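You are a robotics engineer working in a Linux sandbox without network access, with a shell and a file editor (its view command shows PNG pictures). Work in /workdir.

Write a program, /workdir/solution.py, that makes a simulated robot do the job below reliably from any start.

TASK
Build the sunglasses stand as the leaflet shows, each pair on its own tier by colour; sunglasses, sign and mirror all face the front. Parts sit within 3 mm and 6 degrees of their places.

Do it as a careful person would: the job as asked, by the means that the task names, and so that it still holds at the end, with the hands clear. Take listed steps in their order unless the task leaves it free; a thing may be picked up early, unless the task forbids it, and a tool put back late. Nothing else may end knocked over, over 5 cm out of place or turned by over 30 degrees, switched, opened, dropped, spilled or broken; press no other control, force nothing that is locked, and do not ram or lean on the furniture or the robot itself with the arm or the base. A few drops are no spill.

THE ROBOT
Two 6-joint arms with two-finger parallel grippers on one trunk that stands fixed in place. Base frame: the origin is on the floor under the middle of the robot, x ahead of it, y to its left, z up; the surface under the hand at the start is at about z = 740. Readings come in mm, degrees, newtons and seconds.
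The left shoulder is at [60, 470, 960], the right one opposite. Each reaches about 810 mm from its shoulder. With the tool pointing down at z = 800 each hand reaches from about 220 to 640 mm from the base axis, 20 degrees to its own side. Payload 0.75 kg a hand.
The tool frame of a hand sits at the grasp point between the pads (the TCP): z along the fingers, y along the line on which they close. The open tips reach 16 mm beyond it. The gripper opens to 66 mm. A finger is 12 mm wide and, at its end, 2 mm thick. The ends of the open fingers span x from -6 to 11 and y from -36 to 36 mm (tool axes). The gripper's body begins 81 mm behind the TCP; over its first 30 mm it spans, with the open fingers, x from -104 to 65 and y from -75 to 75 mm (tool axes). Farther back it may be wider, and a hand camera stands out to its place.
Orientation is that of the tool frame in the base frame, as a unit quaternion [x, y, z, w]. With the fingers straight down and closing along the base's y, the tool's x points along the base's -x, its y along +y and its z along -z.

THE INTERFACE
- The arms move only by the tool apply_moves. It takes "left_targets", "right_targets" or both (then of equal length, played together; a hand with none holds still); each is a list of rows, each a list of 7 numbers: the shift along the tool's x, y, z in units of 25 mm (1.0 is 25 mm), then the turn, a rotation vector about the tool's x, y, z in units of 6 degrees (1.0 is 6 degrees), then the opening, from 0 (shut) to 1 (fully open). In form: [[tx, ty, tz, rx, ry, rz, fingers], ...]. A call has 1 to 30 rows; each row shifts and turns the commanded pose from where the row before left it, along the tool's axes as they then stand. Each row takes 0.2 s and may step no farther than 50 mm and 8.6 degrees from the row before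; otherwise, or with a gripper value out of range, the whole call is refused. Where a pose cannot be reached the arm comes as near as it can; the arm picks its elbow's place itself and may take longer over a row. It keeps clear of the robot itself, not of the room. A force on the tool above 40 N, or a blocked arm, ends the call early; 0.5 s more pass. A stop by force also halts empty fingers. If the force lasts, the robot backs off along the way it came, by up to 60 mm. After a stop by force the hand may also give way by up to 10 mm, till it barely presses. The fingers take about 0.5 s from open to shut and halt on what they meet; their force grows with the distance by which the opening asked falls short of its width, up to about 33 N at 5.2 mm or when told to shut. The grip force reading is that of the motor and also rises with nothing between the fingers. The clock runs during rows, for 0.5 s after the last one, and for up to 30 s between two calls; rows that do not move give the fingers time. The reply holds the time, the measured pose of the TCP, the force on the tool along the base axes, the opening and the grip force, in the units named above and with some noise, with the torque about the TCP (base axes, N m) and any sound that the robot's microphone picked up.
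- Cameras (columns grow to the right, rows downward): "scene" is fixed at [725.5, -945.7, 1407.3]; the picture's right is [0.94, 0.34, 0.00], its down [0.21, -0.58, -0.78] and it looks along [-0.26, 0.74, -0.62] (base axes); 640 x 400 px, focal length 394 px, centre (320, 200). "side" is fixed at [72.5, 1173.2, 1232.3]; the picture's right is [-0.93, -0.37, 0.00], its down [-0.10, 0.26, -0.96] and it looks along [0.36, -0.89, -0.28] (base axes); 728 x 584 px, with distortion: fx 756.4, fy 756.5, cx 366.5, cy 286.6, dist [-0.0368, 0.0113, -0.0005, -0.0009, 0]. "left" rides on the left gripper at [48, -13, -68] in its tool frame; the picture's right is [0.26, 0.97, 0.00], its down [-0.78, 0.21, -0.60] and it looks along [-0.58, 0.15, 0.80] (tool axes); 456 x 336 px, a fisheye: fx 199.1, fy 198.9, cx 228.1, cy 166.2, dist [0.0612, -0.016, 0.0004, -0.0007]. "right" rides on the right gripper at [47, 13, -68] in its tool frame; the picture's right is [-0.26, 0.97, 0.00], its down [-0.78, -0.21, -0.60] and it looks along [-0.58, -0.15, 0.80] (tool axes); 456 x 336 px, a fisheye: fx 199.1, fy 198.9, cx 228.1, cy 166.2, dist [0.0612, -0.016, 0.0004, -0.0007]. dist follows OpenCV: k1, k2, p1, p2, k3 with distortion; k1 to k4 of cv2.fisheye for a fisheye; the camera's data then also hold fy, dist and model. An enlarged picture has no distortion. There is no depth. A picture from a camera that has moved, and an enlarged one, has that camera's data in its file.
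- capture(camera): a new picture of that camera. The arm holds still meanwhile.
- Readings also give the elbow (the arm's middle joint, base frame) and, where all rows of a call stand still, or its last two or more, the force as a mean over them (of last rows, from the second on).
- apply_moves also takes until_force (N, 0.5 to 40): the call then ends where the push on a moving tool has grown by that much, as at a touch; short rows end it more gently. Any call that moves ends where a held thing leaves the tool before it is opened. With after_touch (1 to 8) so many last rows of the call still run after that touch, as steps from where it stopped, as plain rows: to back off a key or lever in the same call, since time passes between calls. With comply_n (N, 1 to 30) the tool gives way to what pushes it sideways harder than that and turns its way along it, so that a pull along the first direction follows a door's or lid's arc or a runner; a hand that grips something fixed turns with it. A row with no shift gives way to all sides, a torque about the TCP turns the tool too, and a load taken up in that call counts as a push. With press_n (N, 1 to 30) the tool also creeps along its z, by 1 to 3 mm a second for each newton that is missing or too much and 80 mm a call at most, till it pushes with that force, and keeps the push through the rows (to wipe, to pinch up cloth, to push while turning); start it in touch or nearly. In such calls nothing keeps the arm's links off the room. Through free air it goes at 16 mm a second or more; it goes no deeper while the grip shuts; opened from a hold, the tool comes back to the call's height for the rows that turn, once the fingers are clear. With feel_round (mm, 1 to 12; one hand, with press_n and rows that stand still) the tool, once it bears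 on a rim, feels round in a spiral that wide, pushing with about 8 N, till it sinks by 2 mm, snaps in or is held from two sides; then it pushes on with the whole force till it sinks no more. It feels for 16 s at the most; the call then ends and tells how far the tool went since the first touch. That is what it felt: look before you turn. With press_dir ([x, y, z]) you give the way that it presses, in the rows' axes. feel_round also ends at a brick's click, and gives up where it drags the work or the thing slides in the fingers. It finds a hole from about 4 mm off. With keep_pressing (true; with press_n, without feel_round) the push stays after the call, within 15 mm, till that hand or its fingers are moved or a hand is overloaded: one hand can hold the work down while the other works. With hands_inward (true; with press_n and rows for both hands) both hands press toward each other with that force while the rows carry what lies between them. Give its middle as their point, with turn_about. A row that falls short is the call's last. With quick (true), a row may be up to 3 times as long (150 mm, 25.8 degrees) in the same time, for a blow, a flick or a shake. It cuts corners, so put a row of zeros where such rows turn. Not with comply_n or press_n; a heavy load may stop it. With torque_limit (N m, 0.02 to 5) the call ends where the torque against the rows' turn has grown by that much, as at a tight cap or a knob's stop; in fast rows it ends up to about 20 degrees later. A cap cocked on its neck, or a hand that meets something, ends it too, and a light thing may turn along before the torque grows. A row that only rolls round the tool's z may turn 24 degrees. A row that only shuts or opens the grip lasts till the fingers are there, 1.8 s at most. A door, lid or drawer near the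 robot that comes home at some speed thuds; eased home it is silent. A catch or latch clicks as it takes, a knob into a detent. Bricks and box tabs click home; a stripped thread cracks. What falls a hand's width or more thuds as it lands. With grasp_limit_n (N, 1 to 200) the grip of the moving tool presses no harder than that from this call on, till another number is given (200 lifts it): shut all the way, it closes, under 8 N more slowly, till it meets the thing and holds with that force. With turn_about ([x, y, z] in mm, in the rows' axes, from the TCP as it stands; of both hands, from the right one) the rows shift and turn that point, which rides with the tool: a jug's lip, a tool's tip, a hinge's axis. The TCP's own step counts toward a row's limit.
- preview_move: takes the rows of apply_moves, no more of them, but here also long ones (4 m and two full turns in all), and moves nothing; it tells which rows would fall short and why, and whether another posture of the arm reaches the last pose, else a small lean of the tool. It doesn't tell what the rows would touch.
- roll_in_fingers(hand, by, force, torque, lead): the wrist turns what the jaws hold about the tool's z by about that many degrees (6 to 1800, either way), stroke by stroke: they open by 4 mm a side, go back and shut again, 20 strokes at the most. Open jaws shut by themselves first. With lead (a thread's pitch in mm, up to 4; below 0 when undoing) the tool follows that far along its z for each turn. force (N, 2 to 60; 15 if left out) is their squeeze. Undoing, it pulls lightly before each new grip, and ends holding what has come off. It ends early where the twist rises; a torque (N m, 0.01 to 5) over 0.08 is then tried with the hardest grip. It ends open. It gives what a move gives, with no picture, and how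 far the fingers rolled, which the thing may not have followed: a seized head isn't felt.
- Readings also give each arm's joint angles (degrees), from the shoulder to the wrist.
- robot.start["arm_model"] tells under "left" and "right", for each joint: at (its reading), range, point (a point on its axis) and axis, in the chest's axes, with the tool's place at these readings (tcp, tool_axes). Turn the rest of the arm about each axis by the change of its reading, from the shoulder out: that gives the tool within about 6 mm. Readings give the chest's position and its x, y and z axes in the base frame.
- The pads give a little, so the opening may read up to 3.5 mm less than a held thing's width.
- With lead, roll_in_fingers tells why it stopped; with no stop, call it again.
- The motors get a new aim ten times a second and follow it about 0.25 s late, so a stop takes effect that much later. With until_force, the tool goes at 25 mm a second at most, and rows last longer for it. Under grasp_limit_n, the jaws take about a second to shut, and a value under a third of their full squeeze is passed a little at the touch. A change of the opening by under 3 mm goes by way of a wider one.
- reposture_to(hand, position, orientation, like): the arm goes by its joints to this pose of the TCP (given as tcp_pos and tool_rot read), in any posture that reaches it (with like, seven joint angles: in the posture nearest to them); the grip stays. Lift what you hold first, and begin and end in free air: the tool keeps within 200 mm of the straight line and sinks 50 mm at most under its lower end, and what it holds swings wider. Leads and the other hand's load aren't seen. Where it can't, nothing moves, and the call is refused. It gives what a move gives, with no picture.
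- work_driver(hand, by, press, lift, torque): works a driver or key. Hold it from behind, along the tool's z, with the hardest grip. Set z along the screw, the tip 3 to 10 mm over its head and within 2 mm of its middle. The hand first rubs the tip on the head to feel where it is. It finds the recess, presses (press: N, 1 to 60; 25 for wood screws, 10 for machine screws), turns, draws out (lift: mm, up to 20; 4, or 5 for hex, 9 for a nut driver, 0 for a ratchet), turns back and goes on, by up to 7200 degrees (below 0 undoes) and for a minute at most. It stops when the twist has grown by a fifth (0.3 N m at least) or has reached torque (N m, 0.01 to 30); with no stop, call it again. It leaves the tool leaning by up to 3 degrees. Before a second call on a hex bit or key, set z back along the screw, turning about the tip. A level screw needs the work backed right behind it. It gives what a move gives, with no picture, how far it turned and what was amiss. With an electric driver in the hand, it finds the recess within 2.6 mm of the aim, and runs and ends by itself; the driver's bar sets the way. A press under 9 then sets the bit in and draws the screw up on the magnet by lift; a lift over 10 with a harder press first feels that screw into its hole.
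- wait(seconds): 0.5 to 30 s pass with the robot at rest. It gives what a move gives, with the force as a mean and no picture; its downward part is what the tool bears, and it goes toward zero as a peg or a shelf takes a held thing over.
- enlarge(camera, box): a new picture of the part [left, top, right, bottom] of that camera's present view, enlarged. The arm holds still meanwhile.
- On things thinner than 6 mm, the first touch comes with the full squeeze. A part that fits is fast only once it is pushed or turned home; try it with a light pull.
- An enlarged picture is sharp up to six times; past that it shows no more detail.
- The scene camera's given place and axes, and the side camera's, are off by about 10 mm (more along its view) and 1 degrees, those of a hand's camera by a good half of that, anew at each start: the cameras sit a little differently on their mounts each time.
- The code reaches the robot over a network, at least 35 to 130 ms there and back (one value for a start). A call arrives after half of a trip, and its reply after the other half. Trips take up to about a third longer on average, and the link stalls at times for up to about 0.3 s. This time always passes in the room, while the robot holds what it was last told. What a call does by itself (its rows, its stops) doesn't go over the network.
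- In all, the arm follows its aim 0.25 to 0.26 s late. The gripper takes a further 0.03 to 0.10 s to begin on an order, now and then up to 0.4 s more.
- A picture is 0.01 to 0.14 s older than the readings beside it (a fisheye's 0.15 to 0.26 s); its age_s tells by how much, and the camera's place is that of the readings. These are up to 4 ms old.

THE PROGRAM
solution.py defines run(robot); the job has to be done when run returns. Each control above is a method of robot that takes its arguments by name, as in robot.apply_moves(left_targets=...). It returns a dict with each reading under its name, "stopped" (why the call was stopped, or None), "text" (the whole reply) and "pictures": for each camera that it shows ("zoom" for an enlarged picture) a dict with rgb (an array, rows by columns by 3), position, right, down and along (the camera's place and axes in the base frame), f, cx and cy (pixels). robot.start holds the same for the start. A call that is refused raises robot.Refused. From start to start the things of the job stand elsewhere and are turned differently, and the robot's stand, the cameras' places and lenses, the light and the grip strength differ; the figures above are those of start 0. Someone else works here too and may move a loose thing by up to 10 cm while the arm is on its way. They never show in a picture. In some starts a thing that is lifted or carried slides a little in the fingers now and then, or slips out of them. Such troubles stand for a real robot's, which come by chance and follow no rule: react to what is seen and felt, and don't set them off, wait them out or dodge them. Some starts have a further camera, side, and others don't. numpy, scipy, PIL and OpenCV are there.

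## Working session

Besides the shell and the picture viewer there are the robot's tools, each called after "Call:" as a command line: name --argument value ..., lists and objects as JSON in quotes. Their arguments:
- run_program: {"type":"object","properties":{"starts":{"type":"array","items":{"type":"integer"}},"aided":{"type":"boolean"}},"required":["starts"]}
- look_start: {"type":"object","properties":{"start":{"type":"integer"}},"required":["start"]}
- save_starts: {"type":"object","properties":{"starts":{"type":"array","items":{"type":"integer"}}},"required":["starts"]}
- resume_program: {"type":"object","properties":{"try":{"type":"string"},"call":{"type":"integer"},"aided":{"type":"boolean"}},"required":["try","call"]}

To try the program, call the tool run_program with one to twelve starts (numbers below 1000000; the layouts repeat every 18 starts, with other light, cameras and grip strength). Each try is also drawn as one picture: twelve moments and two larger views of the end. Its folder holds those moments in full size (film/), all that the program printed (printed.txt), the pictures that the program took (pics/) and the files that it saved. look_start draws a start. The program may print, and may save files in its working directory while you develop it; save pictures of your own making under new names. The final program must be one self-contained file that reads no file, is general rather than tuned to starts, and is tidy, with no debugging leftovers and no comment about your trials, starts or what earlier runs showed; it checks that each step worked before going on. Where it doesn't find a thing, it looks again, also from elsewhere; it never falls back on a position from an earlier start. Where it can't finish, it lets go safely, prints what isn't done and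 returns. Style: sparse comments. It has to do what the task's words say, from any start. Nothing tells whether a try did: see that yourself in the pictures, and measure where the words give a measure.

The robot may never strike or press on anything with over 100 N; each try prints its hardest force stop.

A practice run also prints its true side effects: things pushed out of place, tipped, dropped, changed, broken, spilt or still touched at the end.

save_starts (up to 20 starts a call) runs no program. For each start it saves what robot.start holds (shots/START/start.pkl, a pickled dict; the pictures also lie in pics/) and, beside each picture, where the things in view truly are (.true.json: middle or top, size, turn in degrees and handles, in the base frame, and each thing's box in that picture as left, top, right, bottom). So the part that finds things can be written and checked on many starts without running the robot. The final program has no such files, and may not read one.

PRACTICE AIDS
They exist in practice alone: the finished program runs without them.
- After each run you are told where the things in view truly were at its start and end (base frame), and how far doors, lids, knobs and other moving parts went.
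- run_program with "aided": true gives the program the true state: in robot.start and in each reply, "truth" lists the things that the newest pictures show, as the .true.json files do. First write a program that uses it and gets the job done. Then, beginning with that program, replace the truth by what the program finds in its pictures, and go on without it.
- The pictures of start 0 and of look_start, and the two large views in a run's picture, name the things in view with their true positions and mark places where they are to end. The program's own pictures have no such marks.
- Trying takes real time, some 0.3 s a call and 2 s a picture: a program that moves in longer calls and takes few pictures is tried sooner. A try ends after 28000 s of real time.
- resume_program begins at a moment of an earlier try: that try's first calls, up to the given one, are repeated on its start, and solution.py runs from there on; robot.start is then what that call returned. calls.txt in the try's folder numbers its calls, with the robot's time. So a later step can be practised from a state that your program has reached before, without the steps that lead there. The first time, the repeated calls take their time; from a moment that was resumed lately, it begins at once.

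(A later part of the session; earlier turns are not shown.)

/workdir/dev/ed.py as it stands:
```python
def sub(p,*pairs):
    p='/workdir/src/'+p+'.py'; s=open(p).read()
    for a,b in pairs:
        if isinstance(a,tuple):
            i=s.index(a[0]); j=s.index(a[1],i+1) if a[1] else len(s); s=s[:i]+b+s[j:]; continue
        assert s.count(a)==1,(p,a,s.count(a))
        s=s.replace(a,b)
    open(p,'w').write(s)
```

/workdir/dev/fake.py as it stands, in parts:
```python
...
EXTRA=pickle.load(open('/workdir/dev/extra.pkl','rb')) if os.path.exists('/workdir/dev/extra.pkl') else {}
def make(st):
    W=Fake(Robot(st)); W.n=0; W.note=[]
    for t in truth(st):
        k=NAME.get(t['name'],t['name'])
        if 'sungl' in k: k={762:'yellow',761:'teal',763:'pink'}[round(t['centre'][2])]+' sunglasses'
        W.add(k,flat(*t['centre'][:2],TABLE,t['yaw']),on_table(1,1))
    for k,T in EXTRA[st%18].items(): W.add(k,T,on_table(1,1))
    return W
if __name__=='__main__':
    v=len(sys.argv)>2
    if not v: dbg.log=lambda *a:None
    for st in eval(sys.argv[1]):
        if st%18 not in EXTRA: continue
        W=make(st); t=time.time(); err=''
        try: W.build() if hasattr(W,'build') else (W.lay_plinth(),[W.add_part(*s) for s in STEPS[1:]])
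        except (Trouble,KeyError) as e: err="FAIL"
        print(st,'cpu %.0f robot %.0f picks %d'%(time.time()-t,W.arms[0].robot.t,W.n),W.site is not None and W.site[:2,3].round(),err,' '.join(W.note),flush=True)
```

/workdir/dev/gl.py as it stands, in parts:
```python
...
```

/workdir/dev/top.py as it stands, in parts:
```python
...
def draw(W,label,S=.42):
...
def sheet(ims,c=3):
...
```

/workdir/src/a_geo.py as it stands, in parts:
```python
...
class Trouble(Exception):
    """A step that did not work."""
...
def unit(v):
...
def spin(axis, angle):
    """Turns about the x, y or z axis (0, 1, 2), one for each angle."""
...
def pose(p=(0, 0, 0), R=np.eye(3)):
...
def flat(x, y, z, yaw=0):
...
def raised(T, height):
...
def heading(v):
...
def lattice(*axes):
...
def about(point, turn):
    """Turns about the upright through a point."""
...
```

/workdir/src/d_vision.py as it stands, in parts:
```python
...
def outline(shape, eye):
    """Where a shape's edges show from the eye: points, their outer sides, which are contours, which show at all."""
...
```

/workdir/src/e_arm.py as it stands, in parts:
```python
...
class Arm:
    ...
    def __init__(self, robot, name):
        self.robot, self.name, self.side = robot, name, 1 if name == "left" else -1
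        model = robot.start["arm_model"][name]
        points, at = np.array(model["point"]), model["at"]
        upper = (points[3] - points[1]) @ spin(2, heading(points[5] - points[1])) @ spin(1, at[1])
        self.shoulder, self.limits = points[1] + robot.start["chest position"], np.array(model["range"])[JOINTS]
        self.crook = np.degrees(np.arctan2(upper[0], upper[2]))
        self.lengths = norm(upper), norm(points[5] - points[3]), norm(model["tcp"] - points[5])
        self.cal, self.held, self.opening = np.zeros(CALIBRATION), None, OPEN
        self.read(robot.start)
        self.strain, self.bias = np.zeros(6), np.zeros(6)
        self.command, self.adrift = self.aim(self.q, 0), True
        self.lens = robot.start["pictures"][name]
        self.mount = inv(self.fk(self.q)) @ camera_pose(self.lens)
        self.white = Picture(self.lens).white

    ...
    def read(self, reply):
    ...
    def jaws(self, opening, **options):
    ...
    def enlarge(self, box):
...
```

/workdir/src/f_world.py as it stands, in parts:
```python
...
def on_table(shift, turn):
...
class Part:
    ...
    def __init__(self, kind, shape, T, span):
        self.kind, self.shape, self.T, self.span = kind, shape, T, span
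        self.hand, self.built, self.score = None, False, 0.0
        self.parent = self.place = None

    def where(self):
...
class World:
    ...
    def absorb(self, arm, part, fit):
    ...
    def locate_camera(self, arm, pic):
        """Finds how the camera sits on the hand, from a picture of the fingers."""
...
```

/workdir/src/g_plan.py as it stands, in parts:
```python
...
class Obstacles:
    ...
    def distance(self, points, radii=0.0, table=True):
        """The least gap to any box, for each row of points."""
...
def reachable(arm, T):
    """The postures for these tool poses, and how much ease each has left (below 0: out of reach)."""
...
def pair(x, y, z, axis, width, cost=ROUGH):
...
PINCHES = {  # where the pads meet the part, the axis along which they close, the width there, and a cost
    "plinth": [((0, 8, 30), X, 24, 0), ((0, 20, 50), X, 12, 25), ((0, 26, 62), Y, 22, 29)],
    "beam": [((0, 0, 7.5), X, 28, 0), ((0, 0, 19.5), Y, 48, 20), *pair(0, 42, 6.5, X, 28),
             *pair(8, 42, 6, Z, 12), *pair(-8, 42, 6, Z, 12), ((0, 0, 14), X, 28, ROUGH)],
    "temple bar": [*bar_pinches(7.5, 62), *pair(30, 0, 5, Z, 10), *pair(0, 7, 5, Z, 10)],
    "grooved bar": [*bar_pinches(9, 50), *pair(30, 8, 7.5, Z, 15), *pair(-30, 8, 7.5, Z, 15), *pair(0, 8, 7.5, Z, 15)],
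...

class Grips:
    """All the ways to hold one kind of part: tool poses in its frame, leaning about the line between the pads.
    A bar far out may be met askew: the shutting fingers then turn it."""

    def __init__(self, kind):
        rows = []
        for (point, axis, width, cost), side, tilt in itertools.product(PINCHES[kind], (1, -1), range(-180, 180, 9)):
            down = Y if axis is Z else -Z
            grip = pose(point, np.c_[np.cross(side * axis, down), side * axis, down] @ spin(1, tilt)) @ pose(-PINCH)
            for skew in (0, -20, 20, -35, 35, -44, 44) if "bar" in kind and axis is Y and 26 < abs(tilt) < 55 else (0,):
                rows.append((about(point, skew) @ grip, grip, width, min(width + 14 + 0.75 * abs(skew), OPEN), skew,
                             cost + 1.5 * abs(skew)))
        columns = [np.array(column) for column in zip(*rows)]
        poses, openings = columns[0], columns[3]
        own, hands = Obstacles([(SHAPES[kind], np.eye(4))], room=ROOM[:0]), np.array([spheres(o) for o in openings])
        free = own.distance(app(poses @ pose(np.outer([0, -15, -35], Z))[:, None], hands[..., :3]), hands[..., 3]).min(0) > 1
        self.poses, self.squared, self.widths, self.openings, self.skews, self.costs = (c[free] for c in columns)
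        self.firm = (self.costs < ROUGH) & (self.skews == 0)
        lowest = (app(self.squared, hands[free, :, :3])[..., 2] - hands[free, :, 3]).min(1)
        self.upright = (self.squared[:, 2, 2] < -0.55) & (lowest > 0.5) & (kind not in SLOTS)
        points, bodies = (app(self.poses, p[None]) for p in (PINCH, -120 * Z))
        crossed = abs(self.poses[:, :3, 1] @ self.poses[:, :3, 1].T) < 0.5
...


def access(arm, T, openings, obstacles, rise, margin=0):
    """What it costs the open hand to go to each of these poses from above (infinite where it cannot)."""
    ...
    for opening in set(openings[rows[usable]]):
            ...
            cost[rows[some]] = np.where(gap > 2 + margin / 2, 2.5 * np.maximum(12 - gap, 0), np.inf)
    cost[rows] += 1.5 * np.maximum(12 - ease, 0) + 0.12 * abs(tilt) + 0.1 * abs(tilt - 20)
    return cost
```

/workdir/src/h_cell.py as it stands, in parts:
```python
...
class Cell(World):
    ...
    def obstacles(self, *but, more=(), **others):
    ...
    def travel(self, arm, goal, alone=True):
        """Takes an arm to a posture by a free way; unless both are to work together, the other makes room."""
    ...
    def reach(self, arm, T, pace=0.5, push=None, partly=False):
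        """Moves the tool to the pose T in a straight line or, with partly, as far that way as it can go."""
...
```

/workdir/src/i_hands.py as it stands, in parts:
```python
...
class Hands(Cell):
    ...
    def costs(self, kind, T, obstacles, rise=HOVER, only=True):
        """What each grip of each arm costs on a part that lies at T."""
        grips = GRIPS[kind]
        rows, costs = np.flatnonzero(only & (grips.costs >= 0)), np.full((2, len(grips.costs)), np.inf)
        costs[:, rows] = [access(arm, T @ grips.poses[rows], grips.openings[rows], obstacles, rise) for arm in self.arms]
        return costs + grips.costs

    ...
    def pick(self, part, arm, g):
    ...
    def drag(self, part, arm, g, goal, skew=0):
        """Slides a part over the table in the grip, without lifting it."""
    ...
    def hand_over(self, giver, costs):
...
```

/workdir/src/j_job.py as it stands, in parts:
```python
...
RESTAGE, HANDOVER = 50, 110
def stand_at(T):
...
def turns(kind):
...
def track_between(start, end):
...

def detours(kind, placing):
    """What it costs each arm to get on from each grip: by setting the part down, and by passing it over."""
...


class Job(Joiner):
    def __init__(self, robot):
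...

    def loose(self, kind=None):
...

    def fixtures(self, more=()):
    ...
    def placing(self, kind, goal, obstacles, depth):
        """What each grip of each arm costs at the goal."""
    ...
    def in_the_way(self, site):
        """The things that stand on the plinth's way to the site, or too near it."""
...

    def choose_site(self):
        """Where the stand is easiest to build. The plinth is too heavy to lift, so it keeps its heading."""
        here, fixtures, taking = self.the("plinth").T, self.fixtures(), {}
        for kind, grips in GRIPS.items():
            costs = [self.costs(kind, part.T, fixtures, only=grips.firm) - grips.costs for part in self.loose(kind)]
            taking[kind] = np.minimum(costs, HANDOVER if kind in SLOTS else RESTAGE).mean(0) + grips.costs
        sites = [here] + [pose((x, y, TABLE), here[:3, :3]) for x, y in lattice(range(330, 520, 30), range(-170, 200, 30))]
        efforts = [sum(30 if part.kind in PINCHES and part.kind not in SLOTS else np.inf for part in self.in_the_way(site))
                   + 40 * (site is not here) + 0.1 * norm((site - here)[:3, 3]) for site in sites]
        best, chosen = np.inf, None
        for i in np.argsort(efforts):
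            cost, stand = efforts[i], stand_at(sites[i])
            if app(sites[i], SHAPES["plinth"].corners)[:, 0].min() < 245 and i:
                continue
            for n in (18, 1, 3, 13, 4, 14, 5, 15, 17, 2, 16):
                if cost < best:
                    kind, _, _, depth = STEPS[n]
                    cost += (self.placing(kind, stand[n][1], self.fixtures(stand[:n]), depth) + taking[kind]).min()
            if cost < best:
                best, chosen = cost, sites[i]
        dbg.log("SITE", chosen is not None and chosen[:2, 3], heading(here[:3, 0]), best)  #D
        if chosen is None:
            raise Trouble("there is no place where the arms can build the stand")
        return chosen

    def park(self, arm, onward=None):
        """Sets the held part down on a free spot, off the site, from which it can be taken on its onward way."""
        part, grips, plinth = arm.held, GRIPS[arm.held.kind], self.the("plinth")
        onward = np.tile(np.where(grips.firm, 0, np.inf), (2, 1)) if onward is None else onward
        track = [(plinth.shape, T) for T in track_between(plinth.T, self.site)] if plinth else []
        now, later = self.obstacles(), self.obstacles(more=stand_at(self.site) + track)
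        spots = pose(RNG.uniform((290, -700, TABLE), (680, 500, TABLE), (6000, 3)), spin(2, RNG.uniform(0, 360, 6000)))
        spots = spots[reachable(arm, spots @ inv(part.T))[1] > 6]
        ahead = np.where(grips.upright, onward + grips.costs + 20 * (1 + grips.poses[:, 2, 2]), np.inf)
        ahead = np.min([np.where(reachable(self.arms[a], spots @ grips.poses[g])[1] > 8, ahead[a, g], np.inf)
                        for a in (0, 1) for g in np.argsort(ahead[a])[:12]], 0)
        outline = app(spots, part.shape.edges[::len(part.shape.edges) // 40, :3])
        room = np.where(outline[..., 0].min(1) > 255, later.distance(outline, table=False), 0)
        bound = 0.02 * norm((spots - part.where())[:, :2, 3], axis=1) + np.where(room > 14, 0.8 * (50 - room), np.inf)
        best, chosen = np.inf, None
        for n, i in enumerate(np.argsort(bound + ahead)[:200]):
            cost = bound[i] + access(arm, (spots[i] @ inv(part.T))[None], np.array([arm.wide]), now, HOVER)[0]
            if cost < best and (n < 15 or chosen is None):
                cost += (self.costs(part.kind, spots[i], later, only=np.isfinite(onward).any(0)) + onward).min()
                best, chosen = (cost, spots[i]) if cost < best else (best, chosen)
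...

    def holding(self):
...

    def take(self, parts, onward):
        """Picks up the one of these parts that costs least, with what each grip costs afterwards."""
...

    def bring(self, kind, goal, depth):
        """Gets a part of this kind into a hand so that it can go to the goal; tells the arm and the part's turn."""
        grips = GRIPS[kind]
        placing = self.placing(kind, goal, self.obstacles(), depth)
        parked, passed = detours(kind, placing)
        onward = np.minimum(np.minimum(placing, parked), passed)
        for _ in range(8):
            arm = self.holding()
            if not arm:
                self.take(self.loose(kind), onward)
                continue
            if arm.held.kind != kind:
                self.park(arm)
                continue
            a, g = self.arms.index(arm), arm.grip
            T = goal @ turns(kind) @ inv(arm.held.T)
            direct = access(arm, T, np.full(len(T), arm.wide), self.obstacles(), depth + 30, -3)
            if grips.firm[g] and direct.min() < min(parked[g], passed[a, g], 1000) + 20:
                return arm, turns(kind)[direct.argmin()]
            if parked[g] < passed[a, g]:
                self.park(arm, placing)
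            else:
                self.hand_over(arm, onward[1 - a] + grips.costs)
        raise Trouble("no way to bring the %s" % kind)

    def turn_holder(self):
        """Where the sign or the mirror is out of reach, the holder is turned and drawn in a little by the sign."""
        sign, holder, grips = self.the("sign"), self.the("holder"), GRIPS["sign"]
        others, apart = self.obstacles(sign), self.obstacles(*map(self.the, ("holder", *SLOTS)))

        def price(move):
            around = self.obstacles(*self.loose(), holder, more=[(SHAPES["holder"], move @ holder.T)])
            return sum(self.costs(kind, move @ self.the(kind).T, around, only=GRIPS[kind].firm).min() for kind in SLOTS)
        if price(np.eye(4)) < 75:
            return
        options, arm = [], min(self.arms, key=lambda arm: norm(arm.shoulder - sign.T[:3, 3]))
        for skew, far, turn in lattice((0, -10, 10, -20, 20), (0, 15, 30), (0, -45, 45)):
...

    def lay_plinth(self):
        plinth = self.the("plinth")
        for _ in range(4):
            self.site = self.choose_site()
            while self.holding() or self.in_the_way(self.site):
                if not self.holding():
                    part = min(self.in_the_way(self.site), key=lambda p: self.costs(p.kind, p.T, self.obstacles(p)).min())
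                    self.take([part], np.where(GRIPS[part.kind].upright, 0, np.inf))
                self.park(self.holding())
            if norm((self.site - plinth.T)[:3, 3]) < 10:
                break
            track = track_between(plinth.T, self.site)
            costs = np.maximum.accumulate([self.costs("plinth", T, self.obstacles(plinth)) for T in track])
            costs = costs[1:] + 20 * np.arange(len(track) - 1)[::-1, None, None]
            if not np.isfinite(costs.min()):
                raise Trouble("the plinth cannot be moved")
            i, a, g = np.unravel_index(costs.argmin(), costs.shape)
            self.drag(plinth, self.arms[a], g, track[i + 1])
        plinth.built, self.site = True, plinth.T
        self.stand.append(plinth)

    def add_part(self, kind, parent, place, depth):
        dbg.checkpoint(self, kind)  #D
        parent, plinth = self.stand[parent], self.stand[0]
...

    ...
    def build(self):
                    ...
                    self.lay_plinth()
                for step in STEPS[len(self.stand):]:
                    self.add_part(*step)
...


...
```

```bash
cd /workdir/dev; export OMP_NUM_THREADS=1
cat > sum.sh <<'E'
#!/bin/bash
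for d in /workdir/runs/$1*; do echo -n "${d##*start}: "; grep -E 'GRASP|RESULT|try |TROUBLE|forget|REPLY|PASS|RESEAT' $d/log.txt | awk '/GRASP/{k=substr($3,1,2); if($3=="temple")k="tb"; printf " %s%s",k,(/ left /?"L":"R")} /  try/{printf "%s",($4=="True"?"+":"-")} /TROUBLE/{printf " T"} /RESULT/{printf "r"} /REPLY/{printf " S"} /forget/{printf " F"} /PASS/{printf " PASS"} /RESEAT/{printf " RESEAT"}'; echo; done
E
chmod +x sum.sh; python - <<'E'
from ed import sub
sub('c_parts',('for y in (-66, 66)','for y in (-65, 65)'),('(0, 66, 12)','(0, 65, 12)'),('(0, -66, 12)','(0, -65, 12)'))
sub('f_world',('''        tips.hand = arm
''','''        tips.hand, pic.blind[:] = arm, False
'''),('''        if fit.score > 0.25:
            self.absorb(arm, tips, fit)
        return fit''','''        if fit.score > 0.4:
            self.absorb(arm, tips, fit)
        return fit.score > 0.4'''))
sub('h_cell',(('    def survey(self)','        for x, y in [(360, 330)'),'''    def calibrate(self, arm):
        """Looks at the fingers, half shut and open; against a poor background, again from elsewhere."""
        for turn in (0, 20, -20):
            seen = []
            for opening in (24, OPEN):
                arm.jaws(opening)
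                seen.append(self.locate_camera(arm, arm.enlarge([120, 60, 336, 276])))
            dbg.log("MOUNT", arm.name, seen, arm.cal[MOUNT])  #D
            if all(seen):
                return
            self.travel(arm, arm.home + [turn, 0, 0, 0, 0, 0])

    def survey(self):
        for arm in self.arms:
            self.calibrate(arm)
'''))
E
cat > why.py <<'E'
from top import *
def why(W,p,obst=None):
    G=J.GRIPS[p.kind]
    for a in W.arms:
        T=p.T@G.poses; ok=(T[:,2,2]<.2)&(abs(T[:,2,1])<.5); q,e=J.reachable(a,raised(T,np.array([0,55.])[:,None])); e=np.where(ok,e.min(0),-99)
        c0=J.access(a,T,G.openings,J.Obstacles([]),55); c1=J.access(a,T,G.openings,W.fixtures() if p.kind not in SLOTS else J.Obstacles([(x.shape,x.T) for x in W.parts if x.kind in('leaflet','holder','sign','mirror') and x is not p]),55); c2=J.access(a,T,G.openings,W.obstacles(p),55)
        if e.max()>-15: print('  ',p.kind,p.T[:2,3].round(),a.name,'ease %.0f firm %.0f'%(e.max(),e[G.firm].max()),'free %d/%d fixt %d/%d all %d/%d'%tuple(np.isfinite(c[m]).sum() for c in(c0,c1,c2) for m in (slice(None),G.firm)))
if __name__=='__main__':
    for st in range(18):
        W=make(st); print(st)
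        for p in W.parts:
            if p.kind in J.GRIPS and np.isfinite(W.costs(p.kind,p.T,W.obstacles(p),only=J.GRIPS[p.kind].upright|J.GRIPS[p.kind].firm)).sum()<4: why(W,p)
E
python why.py
```

```text
0
1
   grooved bar [639. -50.] right ease 5 firm -47 free 4/0 fixt 4/0 all 3/0
   grooved bar [639. -50.] left ease -7 firm -47 free 0/0 fixt 0/0 all 0/0
2
   grooved bar [ 681. -124.] right ease 12 firm 5 free 51/2 fixt 51/2 all 0/0
3
4
5
   grooved bar [630. -65.] right ease 9 firm -47 free 20/0 fixt 20/0 all 1/0
   grooved bar [630. -65.] left ease -6 firm -47 free 0/0 fixt 0/0 all 0/0
   temple bar [ 700. -233.] right ease -7 firm -47 free 0/0 fixt 0/0 all 0/0
6
   beam [ 726. -235.] right ease 6 firm 6 free 3/3 fixt 3/3 all 3/3
7
8
9
10
   grooved bar [617.  12.] right ease 5 firm -47 free 6/0 fixt 6/0 all 0/0
   grooved bar [617.  12.] left ease 8 firm -47 free 16/0 fixt 16/0 all 0/0
11
12
   grooved bar [600.  65.] right ease 4 firm -30 free 4/0 fixt 4/0 all 0/0
   grooved bar [600.  65.] left ease 4 firm -47 free 7/0 fixt 7/0 all 0/0
13
   cap [ 708. -240.] right ease 3 firm 3 free 2/2 fixt 2/2 all 2/2
14
15
   plinth [611. -65.] right ease 3 firm 3 free 6/6 fixt 6/6 all 1/1
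16
17
```

```bash
cd /workdir/dev; export OMP_NUM_THREADS=1; cat > u9.py <<'E'
from why import *
def best(st,kind,xy,n=5):
    W=make(st); p=min((p for p in W.parts if p.kind==kind),key=lambda p:norm(p.T[:2,3]-xy)); G=J.GRIPS[kind]; print(st,kind,p.T[:2,3],heading(p.T[:3,0]))
    for a in W.arms:
        T=p.T@G.poses; ok=(T[:,2,2]<.2)&(abs(T[:,2,1])<.5); q,e=J.reachable(a,raised(T,np.array([0,55.])[:,None])); e=np.where(ok,e.min(0),-99)
        w=norm(T[:,:3,3]-a.lengths[2]*T[:,:3,2]-a.shoulder,axis=1)
        for g in np.argsort(np.where(ok,w,9999)-e)[:n]:
            if w[g]<640: print('  ',a.name,'e %.0f w %.0f'%(e[g],w[g]),'tilt %.0f'%np.degrees(np.arctan2(T[g,2,0],-T[g,2,2])),'skew',G.skews[g],app(G.poses[g],PINCH).round(),q[0,g].round(),J.access(a,T[g][None],G.openings[g][None],J.Obstacles([]),55))
    return W
W=best(5,'temple bar',(700,-233)); best(1,'grooved bar',(639,-50)); best(15,'plinth',(611,-65)); best(13,'cap',(708,-240),3)
print(W.arms[0].lengths,W.arms[0].crook,W.arms[0].limits.tolist())
for k,G in J.GRIPS.items(): print(k,len(G.costs),end='; ')
E
python u9.py
```

```text
5 temple bar [ 700. -233.] 110.0
   right e -7 w 574 tilt -54 skew -44 [62.  0.  8.] [ 14.  69.  49.  65.  44. -94.] [inf]
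   right e -8 w 575 tilt -54 skew 44 [-62.   0.   8.] [ 26.  69.  48. -65.  45.  94.] [inf]
   right e -12 w 578 tilt -54 skew -44 [30. -0.  8.] [ 11.  70.  46.  64.  47. -94.] [inf]
   right e -9 w 582 tilt 45 skew -44 [62.  0.  8.] [ 16.  69.  43.  49.  46. 101.] [inf]
   right e -13 w 579 tilt -54 skew 44 [-30.  -0.   8.] [ 30.  70.  45. -64.  48.  94.] [inf]
1 grooved bar [639. -50.] 102.0
   right e 5 w 553 tilt 54 skew -44 [-50.   0.   9.] [24. 64. 59. 75. 28. 85.] [inf]
   right e 5 w 555 tilt -54 skew -44 [-50.   0.   9.] [ 24.  64.  58.  73.  28. -93.] [inf]
   right e 4 w 558 tilt 54 skew -44 [-30.   0.   9.] [26. 65. 57. 73. 26. 88.] [inf]
   right e 4 w 560 tilt -54 skew -44 [-30.   0.   9.] [ 26.  65.  56.  71.  27. -89.] [inf]
   right e 4 w 567 tilt 45 skew -44 [-50.   0.   9.] [ 25.  65.  52.  47.  31. 113.] [19.6]
   left e -7 w 573 tilt 54 skew 35 [50.  0.  9.] [ -39.   69.   49.  -24.    9. -153.] [inf]
   left e -8 w 573 tilt 54 skew 44 [50.  0.  9.] [-41.  69.  49.  36.  10. 140.] [inf]
   left e -9 w 576 tilt -54 skew 35 [50. -0.  9.] [-39.  69.  48. -21.  10.  23.] [inf]
   left e -9 w 576 tilt -54 skew 44 [50.  0.  9.] [-41.  69.  47.  32.  11. -35.] [inf]
   left e -20 w 583 tilt 54 skew 20 [50.  0.  9.] [ -34.   72.   42.  -55.   23. -113.] [inf]
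15 plinth [611. -65.] -93.0
   right e -1 w 564 tilt 63 skew 0 [ 0.  8. 30.] [ 48.  67.  54. -82.  45. -71.] [inf]
   right e 2 w 568 tilt 63 skew 0 [ 0. 20. 50.] [ 47.  66.  52. -79.  44. -76.] [26.29]
   right e 3 w 569 tilt -63 skew 0 [ 0. 20. 50.] [ 47.  66.  51. -78.  44. 103.] [29.51]
   right e 3 w 570 tilt 54 skew 0 [ 0.  8. 30.] [ 47.  66.  51. -65.  43. -88.] [23.47]
   right e 3 w 576 tilt 54 skew 0 [ 0. 20. 50.] [ 46.  66.  47. -61.  44. -93.] [22.83]
13 cap [ 707.9  -239.84] 157.28126905606635
   right e -0 w 569 tilt -63 skew 0 [ 0.  0. 40.] [ 32.  67.  51. -78.  48. 105.] [inf]
   right e -2 w 568 tilt 63 skew 0 [ 0.  0. 40.] [ 33.  67.  52. -79.  48. -74.] [inf]
   right e 3 w 574 tilt 54 skew 0 [ 0.  0. 40.] [ 31.  66.  48. -63.  47. -88.] [23.7]
(np.float64(305.8202413183274), np.float64(299.94309460295966), np.float64(199.71532239665535)) 11.230782997141453 [[-175.0, 175.0], [-104.0, 70.0], [2.0, 178.0], [-175.0, 175.0], [-105.0, 126.0], [-175.0, 175.0]]
plinth 107; beam 430; temple bar 940; grooved bar 1216; post 424; cap 640; sign 640; mirror 620; yellow sunglasses 266; teal sunglasses 266; pink sunglasses 272; 
```

```bash
cd /workdir/dev; export OMP_NUM_THREADS=1; python - <<'E'
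from ed import sub
sub('e_arm',('''        self.crook = np''','''        self.limits[1, 1] += 1.5  # the stretched arm sags past its command
        self.crook = np'''))
sub('g_plan',
('''*pair(30, 0, 5, Z, 10), *pair(0, 7, 5, Z, 10)],''','''*pair(30, 0, 5, Z, 10), *pair(0, 7, 5, Z, 10),
                   *pair(79.5, 0, 17.6, X, 7, 150)],'''),
('''((0, 26, 62), Y, 22, 29)],''','''((0, 26, 62), Y, 22, 29),
               *(((0, 26, 60), spin(1, roll)[:, 0], 15, 40) for roll in (-18, 18))],'''),
('''class Grips:''','''SKEWS = {"temple bar": {24: (20, 35, 44)}, "grooved bar": {24: (20, 35, 44)}, "beam": {28: (20, 35)},
         "post": {12: (20, 35), 24: (20,)}, "cap": {37.7: (20,)}}  # by the width between the pads


class Grips:'''),
('    A bar far out may','    A part far out may'),
('''            down = Y if axis is Z else -Z
''','''            down = Y if axis is Z else unit(axis[2] * axis - Z)
            skews = SKEWS.get(kind, {}).get(width, ()) * (26 < abs(tilt) < 55)
'''),
('''(0, -20, 20, -35, 35, -44, 44) if "bar" in kind and axis is Y and 26 < abs(tilt) < 55 else (0,):''','''(0, *skews, *np.negative(skews)):'''),
('cost[rows] += 1.5 * np.maximum(12 - ease, 0) + 0.12','cost[rows] += 1.5 * np.maximum(12 - ease, 0) + 8 * np.clip(4 - ease, 0, 4) + 0.12'))
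sub('f_world',('self.parent = self.place = None','self.parent = self.place = self.shuns = None'))
sub('j_job',
('''        best, chosen = np.inf, None
        for i in np.argsort(efforts):
            cost, stand = efforts[i], stand_at(sites[i])
            if app(sites[i], SHAPES["plinth"].corners)[:, 0].min() < 245 and i:
                continue
''','''        best, chosen, movable = np.inf, None, np.isfinite(self.costs("plinth", here, fixtures).min())
        for i in np.argsort(efforts):
            cost, stand = efforts[i], stand_at(sites[i])
            if i and (not movable or app(sites[i], SHAPES["plinth"].corners)[:, 0].min() < 245):
                continue
'''),
('''        room = np.where(outline[..., 0].min(1) > 255, later.distance(outline, table=False), 0)
''','''        room = np.where(outline[..., 0].min(1) > 255, later.distance(outline, table=False), 0)
        if part.shuns:
            room[norm((spots - part.shuns.T)[:, :2, 3], axis=1) < 250] = 0
'''),
(('    def take(self','    def bring('),'''    def blockers(self, part, price, *spared):
        """The fewest loose parts that have to go before a part can be gripped; price is reckoned without them."""
        gone = [p for p in self.loose() if p is not part and p not in spared and p.kind not in (*SLOTS, "plinth")]
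        if np.isinf(price(gone).min()):
            raise Trouble("the %s is out of reach" % part.kind)
        for other in sorted(gone, key=lambda p: -norm((p.T - part.T)[:3, 3])):
            if np.isfinite(price([p for p in gone if p is not other]).min()):
                gone.remove(other)
        for other in gone:
            other.shuns = part
        dbg.log("BLOCKERS", part.kind, [p.kind for p in gone])  #D
        return gone

    def take(self, parts, onward=None, *spared):
        """Picks up the one of these parts that costs least, with what each grip costs afterwards, or one in its way."""
        def price(part, gone=()):
            ahead = np.where(GRIPS[part.kind].upright, 0, np.inf) if onward is None else onward
            return self.costs(part.kind, part.T, self.obstacles(part, *gone)) + ahead
        part = min(parts, key=lambda p: min(price(p).min(), 1000 + price(p, self.loose()).min()))
        costs = price(part)
        if np.isinf(costs.min()):
            return self.take(self.blockers(part, lambda gone: price(part, gone), *spared), None, part, *spared)
        a, g = np.unravel_index(costs.argmin(), costs.shape)
        self.pick(part, self.arms[a], g)

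    def set_aside(self, parts):
        if not self.holding():
            self.take(parts)
        self.park(self.holding())

    def cut_off(self):
        """The loose parts that the growing stand would keep the hands from."""
        stand, kinds = stand_at(self.site), [step[0] for step in STEPS]

        def price(part, steps):
            return self.costs(part.kind, part.T, self.fixtures(stand[:steps]), only=GRIPS[part.kind].upright).min()
        return [part for part in self.loose() if part.kind not in SLOTS
                and price(part, len(kinds) - 1 - kinds[::-1].index(part.kind)) > price(part, len(self.stand)) + RESTAGE]

'''),
(('    def lay_plinth(','    def add_part('),'''    def lay_plinth(self):
        plinth = self.the("plinth")

        def price(gone=()):
            costs = np.maximum.accumulate([self.costs("plinth", T, self.obstacles(plinth, *gone)) for T in track])
            return costs[1:] + 20 * np.arange(len(track) - 1)[::-1, None, None]
        self.site = self.choose_site()
        for _ in range(16):
            track = track_between(plinth.T, self.site)
            if self.holding() or self.in_the_way(self.site):
                self.set_aside(self.in_the_way(self.site))
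            elif norm((self.site - plinth.T)[:3, 3]) < 10:
                break
            elif np.isinf((costs := price()).min()):
                self.set_aside(self.blockers(plinth, price))
            else:
                i, a, g = np.unravel_index(costs.argmin(), costs.shape)
                self.drag(plinth, self.arms[a], g, track[i + 1])
                self.site = self.choose_site()
        plinth.built, self.site = True, plinth.T
        self.stand.append(plinth)

'''),
('''                for step in STEPS[len(self.stand):]:''','''                for part in self.cut_off() if len(self.stand) == 1 else ():
                    self.set_aside([part])
                for step in STEPS[len(self.stand):]:'''))
E
cat > fk.sh <<'E'
#!/bin/bash
cd /workdir/dev; export OMP_NUM_THREADS=1
python fake.py "list($1)[0::2]" > /tmp/f0.txt 2>&1 & python fake.py "list($1)[1::2]" > /tmp/f1.txt 2>&1; wait
cat /tmp/f0.txt /tmp/f1.txt | sort -n | awk -v w=${2:-90} '/FAIL|Error|File/{print substr($0,1,330);next}{print substr($0,1,w)}'
E
chmod +x fk.sh; python - <<'E'
s=open('fake.py').read()
s=s.replace('''    v=len(sys.argv)>2''','''    v=len(sys.argv)>2; SAID=[]; J.print=lambda *a:SAID.append(str(a[-1]))''').replace('err="FAIL"','err="FAIL "+SAID[-1]')
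s=s.replace('''    for k,T in EXTRA[st%18].items(): W.add(k,T,on_table(1,1))
''','''    for k,T in EXTRA[st%18].items(): W.add(k,T,on_table(1,1))
    if st>=18:
        r=np.random.default_rng(st); M=pose((r.uniform(-10,10),r.uniform(-30,30),0))@about([450,0,0],r.uniform(-4,4))
        for p in W.parts: p.T=M@p.T
        for a in W.arms: a.cal[OFFSET]=r.normal(size=6)*[1,.8,1,2,1.2,2]
        for p in r.permutation([p for p in W.parts if p.kind not in('leaflet','holder','sign','mirror') and 'sungl' not in p.kind]):
            for _ in range(3):
                T=p.T@flat(0,0,0,r.uniform(0,360) if p.kind!='plinth' else 90*r.integers(4)+r.uniform(-10,10)); pts=app(T,p.shape.edges[::5,:3])
                if W.obstacles(p).distance(pts[None],table=False)[0]>12 and pts[:,0].min()>245: p.T=T; break
''')
open('fake.py','w').write(s)
E
./fk.sh "range(18)"
```

```text
0 cpu 29 robot 970 picks 24 [360.  10.]  (teL0) (poR0) plR0 siL18 beR9 tbR0 gbR0 yeL9 poR0
1 cpu 28 robot 929 picks 23 [360. -50.]  (poR0) (beR0) plR9 siL-9 beR0 tbR9 gbR36 yeL-9 po
2 cpu 26 robot 937 picks 22 [360.  10.]  (poR0) plL45 (gbR9) siL0 beR9 tbR18 gbR9 yeL0 poR
3 cpu 23 robot 935 picks 22 [459. -16.]  (gbR36s) siL0 beR9 tbR0 gbR27 yeL18 poR9 beR18 tb
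4 cpu 22 robot 881 picks 20 [330.  10.]  plR0 siL18 beR0 tbR-27 gbR18 yeL0 poR0 beR18 tbR2
5 cpu 27 robot 1002 picks 24 [360. -80.]  (poR0) plR0 (gbR-45s) siL9 beR0 tbR0 gbR0 yeL18 
6 cpu 28 robot 954 picks 21 [330. -20.]  (teL0) (poR0) plR0 siL-27 beR0 tbR18 gbR0 yeL18 p
7 cpu 29 robot 317 picks 9 [352.  30.] FAIL there is no room to set the temple bar down siL9 (teR0) (poR0) (piL0) (poR-9) plR-45 siL0 beR9 tbR0
8 cpu 33 robot 983 picks 24 [ 330. -110.]  (gbR0) plR0 (gbR45s) siL0 beR0 tbR0 gbR0 yeL18 
9 cpu 26 robot 1051 picks 23 [577. 121.]  siL36 beL18 (tbR0) tbL9 gbL18 yeL27 poL27 beL-36
10 cpu 10 robot 0 picks 0 [446. -86.] FAIL the sign is out of reach 
11 cpu 24 robot 238 picks 7 [390.  10.] FAIL there is no room to set the temple bar down (poL0) (teL0) (poL0) plR36 siL27 beR9 tbR0
12 cpu 24 robot 898 picks 22 [360.  70.]  (teL0) (piL0) plL0 siL0 beR18 tbR9 gbR18 yeL0 po
13 cpu 26 robot 628 picks 15 [360. -20.] FAIL there is no room to set the temple bar down (poR0) plR27 siL27 beR0 tbR27 gbR0 yeL18 poL0 beR9 tbR36 gbR0 teL27 poR9 beR18 tbR36
14 cpu 20 robot 905 picks 21 [432. -35.]  (gbR27s) (poR45) siL0 beR9 tbR18 gbR0 yeL9 poR9 
15 cpu 26 robot 917 picks 22 [360. -50.]  (teL0) (piL9) (poR18) plR45 siL0 beR0 tbR0 gbR0 
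16 cpu 26 robot 218 picks 6 [330.  40.] FAIL there is no room to set the temple bar down (teL0) (poR0) plR27 siL0 beR9 tbR0
17 cpu 22 robot 912 picks 23 [360. -80.]  siL45 (poR0) plR0 siL27 beR0 tbR0 gbR0 yeL18 poR
```

```bash
cd /workdir/dev; export OMP_NUM_THREADS=1; cat > u9.py <<'E'
from why import *
dbg.log=lambda *a:None; J.print=lambda *a:None; ims=[]
for st in (7,11,13,16,10):
    W=make(st)
    try: W.build()
    except KeyError: pass
    ims.append(draw(W,str(st)))
    if st==10: why(W,W.the('sign')); why(W,W.the('mirror')); continue
    kind,par,place,depth=STEPS[len(W.stand)]; goal=J.stand_at(W.site)[len(W.stand)][1]; G=J.GRIPS[kind]
    for name,ob in(('all',W.obstacles()),('fixt',W.fixtures(J.stand_at(W.site)[:len(W.stand)]))):
        P=W.placing(kind,goal,ob,depth); print(st,name,[[(int(np.degrees(np.arctan2(G.poses[g,2,0],-G.poses[g,2,2]))),int(P[a,g])) for g in np.flatnonzero(np.isfinite(P[a]))] for a in(0,1)])
    a=W.holding(); print('  held grip',a.grip,G.skews[a.grip],app(G.poses[a.grip],PINCH))
sheet(ims)
E
python u9.py
```

```text
7 all [[], [(-26, 32), (-18, 29), (-9, 26), (0, 23), (9, 24), (18, 25), (26, 28), (36, 30), (-26, 32), (-18, 29), (-9, 26), (0, 23), (9, 24), (18, 25), (26, 28), (36, 30)]]
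7 fixt [[], [(-26, 32), (-18, 29), (-9, 26), (0, 23), (9, 24), (18, 25), (26, 28), (36, 30), (-26, 32), (-18, 29), (-9, 26), (0, 23), (9, 24), (18, 25), (26, 28), (36, 30)]]
  held grip 40 0 [0.  0.  7.5]
11 all [[], [(-26, 32), (-18, 29), (-9, 26), (0, 23), (9, 24), (18, 25), (26, 28), (36, 30), (-26, 32), (-18, 29), (-9, 26), (0, 23), (9, 24), (18, 25), (26, 28), (36, 30)]]
11 fixt [[], [(-26, 32), (-18, 29), (-9, 26), (0, 23), (9, 24), (18, 25), (26, 28), (36, 30), (-26, 32), (-18, 29), (-9, 26), (0, 23), (9, 24), (18, 25), (26, 28), (36, 30)]]
  held grip 40 0 [0.  0.  7.5]
13 all [[], [(-26, 32), (-18, 29), (-9, 26), (0, 23), (9, 24), (18, 25), (26, 28), (36, 30), (-26, 32), (-18, 29), (-9, 26), (0, 23), (9, 24), (18, 25), (26, 28), (36, 30)]]
13 fixt [[], [(-26, 32), (-18, 29), (-9, 26), (0, 23), (9, 24), (18, 25), (26, 28), (36, 30), (-26, 32), (-18, 29), (-9, 26), (0, 23), (9, 24), (18, 25), (26, 28), (36, 30)]]
  held grip 50 0 [0.  0.  7.5]
16 all [[], [(-26, 32), (-18, 29), (-9, 26), (0, 23), (9, 24), (18, 25), (26, 28), (-26, 32), (-18, 29), (-9, 26), (0, 23), (9, 24), (18, 25), (26, 28)]]
16 fixt [[], [(-26, 32), (-18, 29), (-9, 26), (0, 23), (9, 24), (18, 25), (26, 28), (36, 30), (-26, 32), (-18, 29), (-9, 26), (0, 23), (9, 24), (18, 25), (26, 28), (36, 30)]]
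  held grip 40 0 [0.  0.  7.5]
   sign [615. 177.] left ease 19 firm 16 free 42/11 fixt 32/11 all 29/10
   mirror [664. 191.] left ease 13 firm 9 free 32/9 fixt 32/9 all 32/9
```

View /workdir/v/m.png

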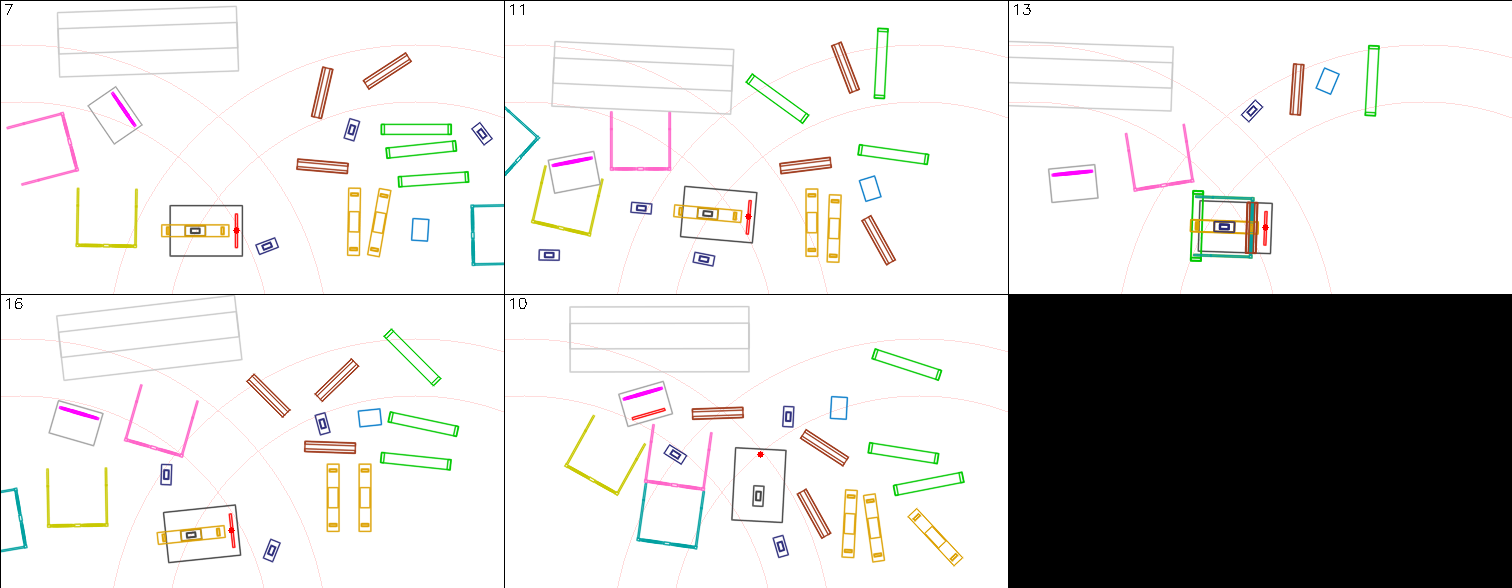

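```bash
cd /workdir/dev; export OMP_NUM_THREADS=1; python - <<'E'
from ed import sub
sub('j_job',
(('def detours(','class Job('),'''def ferrying(site):
    """Whether the stand leaves free the stretch of table that both arms reach."""
    return norm(site[:2, 3] - [330, 0]) > 230


def detours(kind, placing, ferry):
    """What it costs each arm to get on from each grip: by setting the part down, and by passing it over."""
    grips, onward = GRIPS[kind], placing
    for _ in range(3):
        taken = onward + np.where(grips.skews, np.inf, grips.costs)
        passed = np.array([np.where(grips.shareable, costs, np.inf).min(1) for costs in taken[::-1]]) + HANDOVER
        retaken = np.where(grips.upright, taken, np.inf).min(None if ferry else 1, keepdims=True)
        parked = np.where(grips.upright, retaken + RESTAGE, np.inf) + np.zeros((2, 1))
        onward = np.min([placing, parked, passed], 0)
    return parked, passed


'''),
(('    def choose_site(','    def park('),'''    def choose_site(self):
        """Where the stand is easiest to build. The plinth is too heavy to lift, so it keeps its heading."""
        here, fixtures, taking = self.the("plinth").T, self.fixtures(), {}
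        for kind, grips in GRIPS.items():
            costs = np.array([self.costs(kind, part.T, fixtures, only=grips.upright | grips.firm) for part in self.loose(kind)])
            regrip = np.where(np.isfinite(costs.min(2, keepdims=True)) & (kind not in SLOTS), RESTAGE, np.inf)
            costs = np.minimum(np.where(grips.firm, costs - grips.costs, np.inf), regrip)
            taking[kind] = [np.minimum(costs, transfer).mean(0) + grips.costs
                            for transfer in (HANDOVER + ROUGH, HANDOVER + ROUGH if kind in SLOTS else RESTAGE + 20)]

        def effort(site):
            cost = sum(30 if part.kind in PINCHES and part.kind not in SLOTS else np.inf for part in self.in_the_way(site))
            if site is not here and app(site, SHAPES["plinth"].corners)[:, 0].min() < 245:
                return np.inf
            return cost + 40 * (site is not here) + 0.1 * norm((site - here)[:3, 3])
        best, chosen, movable = np.inf, None, np.isfinite(self.costs("plinth", here, fixtures).min())
        spots = lattice(range(330, 520, 30), range(-170, 200, 30))
        for _ in range(2):
            sites = [here] + [pose((x, y, TABLE), here[:3, :3]) for x, y in spots if movable and x >= 330]
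            for cost, site in sorted(((effort(site), site) for site in sites), key=lambda pair: pair[0]):
                stand = stand_at(site)
                for n in (18, 1, 3, 13, 4, 14, 5, 15, 17, 2, 16):
                    if cost < best:
                        kind, _, _, depth = STEPS[n]
                        placing = self.placing(kind, stand[n][1], self.fixtures(stand[:n]), depth)
                        cost += (placing + taking[kind][int(ferrying(site))]).min()
                if cost < best:
                    best, chosen = cost, site
            if chosen is None:
                raise Trouble("there is no place where the arms can build the stand")
            spots = chosen[:2, 3] + lattice((-12, 0, 12), (-12, 0, 12))
        dbg.log("SITE", chosen[:2, 3], heading(here[:3, 0]), best)  #D
        return chosen

'''),
(('    def blockers(','    def set_aside('),'''    def blockers(self, part, price, *spared):
        """The fewest loose parts that have to go for a fair price, which is reckoned without the parts it is given."""
        gone = [p for p in self.loose() if p is not part and p not in spared and p.kind not in (*SLOTS, "plinth")]
        fair = price(gone).min() + 2 * RESTAGE
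        if np.isinf(fair):
            raise Trouble("the %s is out of reach" % part.kind)
        if price([]).min() < fair:
            return []
        for other in sorted(gone, key=lambda p: -norm((p.T - part.T)[:3, 3])):
            if price([p for p in gone if p is not other]).min() < fair:
                gone.remove(other)
        for other in gone:
            other.shuns = part
        dbg.log("BLOCKERS", part.kind, [p.kind for p in gone])  #D
        return gone

    def take(self, parts, onward=None, *spared):
        """Picks up the one of these parts that costs least, with what each grip costs afterwards, or one in its way."""
        def price(part, gone=()):
            ahead = np.where(GRIPS[part.kind].upright, 0, np.inf) if onward is None else onward
            return self.costs(part.kind, part.T, self.obstacles(part, *gone), only=np.isfinite(ahead)) + ahead
        part = min(parts, key=lambda p: min(price(p).min(), 1000 + price(p, self.loose()).min()))
        blockers = self.blockers(part, lambda gone: price(part, gone), *spared)
        if blockers:
            return self.take(blockers, None, part, *spared)
        a, g = np.argwhere((costs := price(part)) == costs.min())[0]
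        self.pick(part, self.arms[a], g)

'''),
(('    def bring(','    def turn_holder('),'''    def bring(self, kind, goal, depth):
        """Gets a part of this kind into a hand so that it can go to the goal; tells the arm and the part's turn."""
        grips, ferry = GRIPS[kind], ferrying(self.site)
        for _ in range(10):
            arm = self.holding()
            if arm and arm.held.kind != kind:
                self.park(arm)
                continue
            bare = self.placing(kind, goal, self.obstacles(*self.loose()), depth)
            wanted = np.where(bare.min(1, keepdims=True) < np.inf, 0, -np.inf)

            def price(gone):
                costs = self.placing(kind, goal, self.obstacles(*gone), depth)
                return costs[np.isfinite(bare).any(1)].min(1, initial=np.inf).sum()
            if not arm and (blockers := self.blockers(self.stand[0], price)):
                self.take(blockers)
                self.park(self.holding())
                continue
            placing = self.placing(kind, goal, self.obstacles(), depth)
            parked, passed = detours(kind, placing, ferry)
            onward = np.min([placing, parked, passed], 0)
            if not arm:
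                self.take(self.loose(kind), onward)
                continue
            a, g = self.arms.index(arm), arm.grip
            T = goal @ turns(kind) @ inv(arm.held.T)
            direct = access(arm, T, np.full(len(T), arm.wide), self.obstacles(), depth + 30, -3)
            if grips.firm[g] and direct.min() < min(parked[a, g], passed[a, g], 1000) + 20:
                return arm, turns(kind)[direct.argmin()]
            if parked[a, g] < passed[a, g]:
                self.park(arm, np.minimum(placing, passed))
            else:
                self.hand_over(arm, onward[1 - a] + grips.costs)
        raise Trouble("no way to bring the %s" % kind)

'''.replace('''            wanted = np.where(bare.min(1, keepdims=True) < np.inf, 0, -np.inf)
''','')),
('''            elif np.isinf((costs := price()).min()):
                self.set_aside(self.blockers(plinth, price))
            else:
                i, a, g = np.unravel_index(costs.argmin(), costs.shape)
''','''            elif blockers := self.blockers(plinth, price):
                self.set_aside(blockers)
            else:
                i, a, g = np.argwhere((costs := price()) == costs.min())[0]
'''),
('only=np.isfinite(onward).any(0))','only=np.isfinite(onward))'),
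('''np.tile(np.where(grips.firm, 0, np.inf), (2, 1)) if onward is None else onward''','''np.tile(np.where(grips.firm, 0, np.inf), (2, 1)) if onward is None else onward
        onward = np.where(grips.upright & (grips.skews == 0), onward, np.inf)'''),
('np.where(grips.upright, onward + grips.costs + 20 * (1 + grips.poses[:, 2, 2]), np.inf)','onward + grips.costs + 20 * (1 + grips.poses[:, 2, 2])'))
sub('i_hands',(('''        rows, costs = np.flat''','''        return costs + grips'''),'''        costs = np.full((2, len(grips.costs)), np.inf)
        for arm, row, some in zip(self.arms, costs, np.broadcast_to(only, costs.shape)):
            row[some] = access(arm, T @ grips.poses[some], grips.openings[some], obstacles, rise)
'''))
E
./fk.sh "range(18)" 260
```

```text
0 cpu 40 robot 971 picks 24 [348.  10.]  (teL0) (poR0) plR0 siL18 beR9 tbR0 gbR0 yeL0 poR0 beR0 tbR0 (gbR45s) gbR18 teL9 poR18 beR-27 tbR-9 (gbR36s) gbR18 (piL0) piL27 poL-45 caR-27 miL36
1 cpu 34 robot 891 picks 22 [348. -38.]  (poR0) plR9 siL0 beR0 tbR9 gbR36 yeL-9 poR0 beR0 tbR18 (gbR27s) gbR0 teL-9 poR0 beR18 tbR36 (gbR-45s) gbR0 piL-18 poL36 caR36 miL36
2 cpu 34 robot 930 picks 22 [348.  10.]  (poR0) plL-45 (gbR9) siL0 beR0 tbR18 gbR9 yeL0 poR9 beR9 tbR18 (gbR45s) gbR0 teL0 poR18 beR18 tbR36 gbR-45 piL9 poR27 caR36 miL36
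3 cpu 30 robot 951 picks 22 [459. -16.]  (gbR36s) siL0 beR9 tbR0 gbR27 yeL18 poR9 beR18 tbR0 gbR-36 teL18 poR18 beR-27 (tbR45s) tbR9 (gbR9) gbR45 piL-27 poR36 caR45 miL27 PASS miR54
4 cpu 29 robot 876 picks 20 [342.  -2.]  plR0 siL27 beR0 tbR18 gbR18 yeL9 poR0 beR18 tbR27 gbR18 teL36 poR45 beR18 (tbR36s) tbR36 gbR-9 piL45 poR-54 caR45 miL45
5 cpu 37 robot 985 picks 24 [360. -80.]  (poR0) plR0 (gbR-45s) siL9 beR0 tbR0 gbR0 yeL18 poR0 beR0 (tbR-45s) tbR0 gbR0 teL18 poR18 beR0 (tbR36) tbR9 gbR18 (piL27) piL27 poL45 caR18 miL54
6 cpu 31 robot 954 picks 21 [330. -20.]  (teL0) (poR0) plR0 siL-27 beR0 tbR18 gbR0 yeL18 poR0 beR0 tbR27 gbR18 teL18 poR0 beR45 tbR36 gbR18 piL-45 poL27 caR45 miL45
7 cpu 47 robot 1159 picks 29 [330. -32.]  siL9 (teR0) (poR0) (poR0) (piL0) (poR-9) plR-45 siL45 PASS siR-27 beR0 tbR9 gbR0 yeL18 poR0 beR0 tbR18 (gbR36) gbR0 teR0 poR0 beR9 tbR36 (gbR-45s) gbR0 piL54 poR9 caR36 miL27 PASS miR54
8 cpu 42 robot 983 picks 24 [ 330. -110.]  (gbR0) plR0 (gbR45s) siL0 beR0 tbR0 gbR0 yeL18 poR0 beR0 tbR0 gbR0 teR0 poR-9 beR27 (tbR45s) tbR0 gbR9 (piL45) piR18 poL45 caR9 miL27 PASS miR-36
9 cpu 35 robot 1052 picks 23 [577. 121.]  siL36 beL18 (tbR0) tbL-18 gbL18 yeL27 poL27 beL-36 (tbR0) tbL9 gbL45 teL27 poL18 beL-54 (tbR45) tbL18 (gbR45s) gbL36 piL36 poL36 (caR0) caL45 miL54
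10 cpu 47 robot 1000 picks 26 [348.  88.]  (teL0) (piL0) plR27 plL0 siL18 beR18 tbR9 gbR27 yeL0 poL9 beR18 tbR9 gbR27 teL0 poR27 beR27 (tbR45s) tbR18 (gbL45s) gbL0 piL0 poR36 caR54 miL45 PASS miR81 PASS miL18
11 cpu 42 robot 1044 picks 25 [390. -20.]  (beR0) (poL0) (teL0) (poL0) plR36 siL36 beR9 tbR36 gbR0 yeL27 poL0 beR9 tbR45 PASS tbL-27 gbR0 teL36 poL9 beR18 tbR27 PASS tbL36 gbR36 piL-45 poL-36 caR36 miL54
12 cpu 36 robot 908 picks 22 [348.  58.]  (teL0) (piL0) plL0 siL0 beR9 tbR0 gbR18 yeL0 poL0 beR27 tbR9 gbR27 teL0 poR36 beR45 tbR18 (gbR-45s) gbR27 piL0 poR27 caR36 miL18
13 cpu 41 robot 940 picks 21 [348.  -8.]  (poR0) plR27 siL27 beR0 tbR27 gbR0 yeL9 poL0 beR9 tbR36 gbR0 teL18 poR9 beR18 tbR27 PASS tbL-27 gbR45 piL36 poR36 caR54 miL45
14 cpu 25 robot 893 picks 21 [432. -35.]  (gbR27s) (poR45) siL0 beR9 tbR18 gbR0 yeL9 poR9 beR18 tbR27 gbR-27 teL18 poR27 beR27 tbR36 (gbR45s) gbR9 piL27 poL45 caR36 miL-81
15 cpu 35 robot 915 picks 22 [348. -50.]  (teL0) (piL9) (poR18) plR-45 siL0 beR0 tbR0 gbR0 yeL0 poR0 beR0 tbR0 gbR36 teL9 poL27 beR0 tbR18 gbR36 piL18 poL36 caR27 miL54
16 cpu 47 robot 1039 picks 25 [330.  -2.]  (teL0) (poR0) plR27 siL18 beR0 tbR-27 gbR27 yeL9 poL0 beR9 tbR27 gbR-36 (teL0) teL18 poR9 beR18 (tbR45s) tbR36 (gbR-36s) gbR0 piL-45 poR-18 caR45 miL9 PASS miR72
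17 cpu 37 robot 933 picks 23 [348. -80.]  siL45 (poR0) plR0 siL27 beR0 tbR0 gbR0 yeL9 poR0 beR0 tbR0 gbR0 teL18 poR0 beR0 (tbR45s) tbR9 (gbR-45s) gbR0 piL27 poL36 caR18 miL54
```

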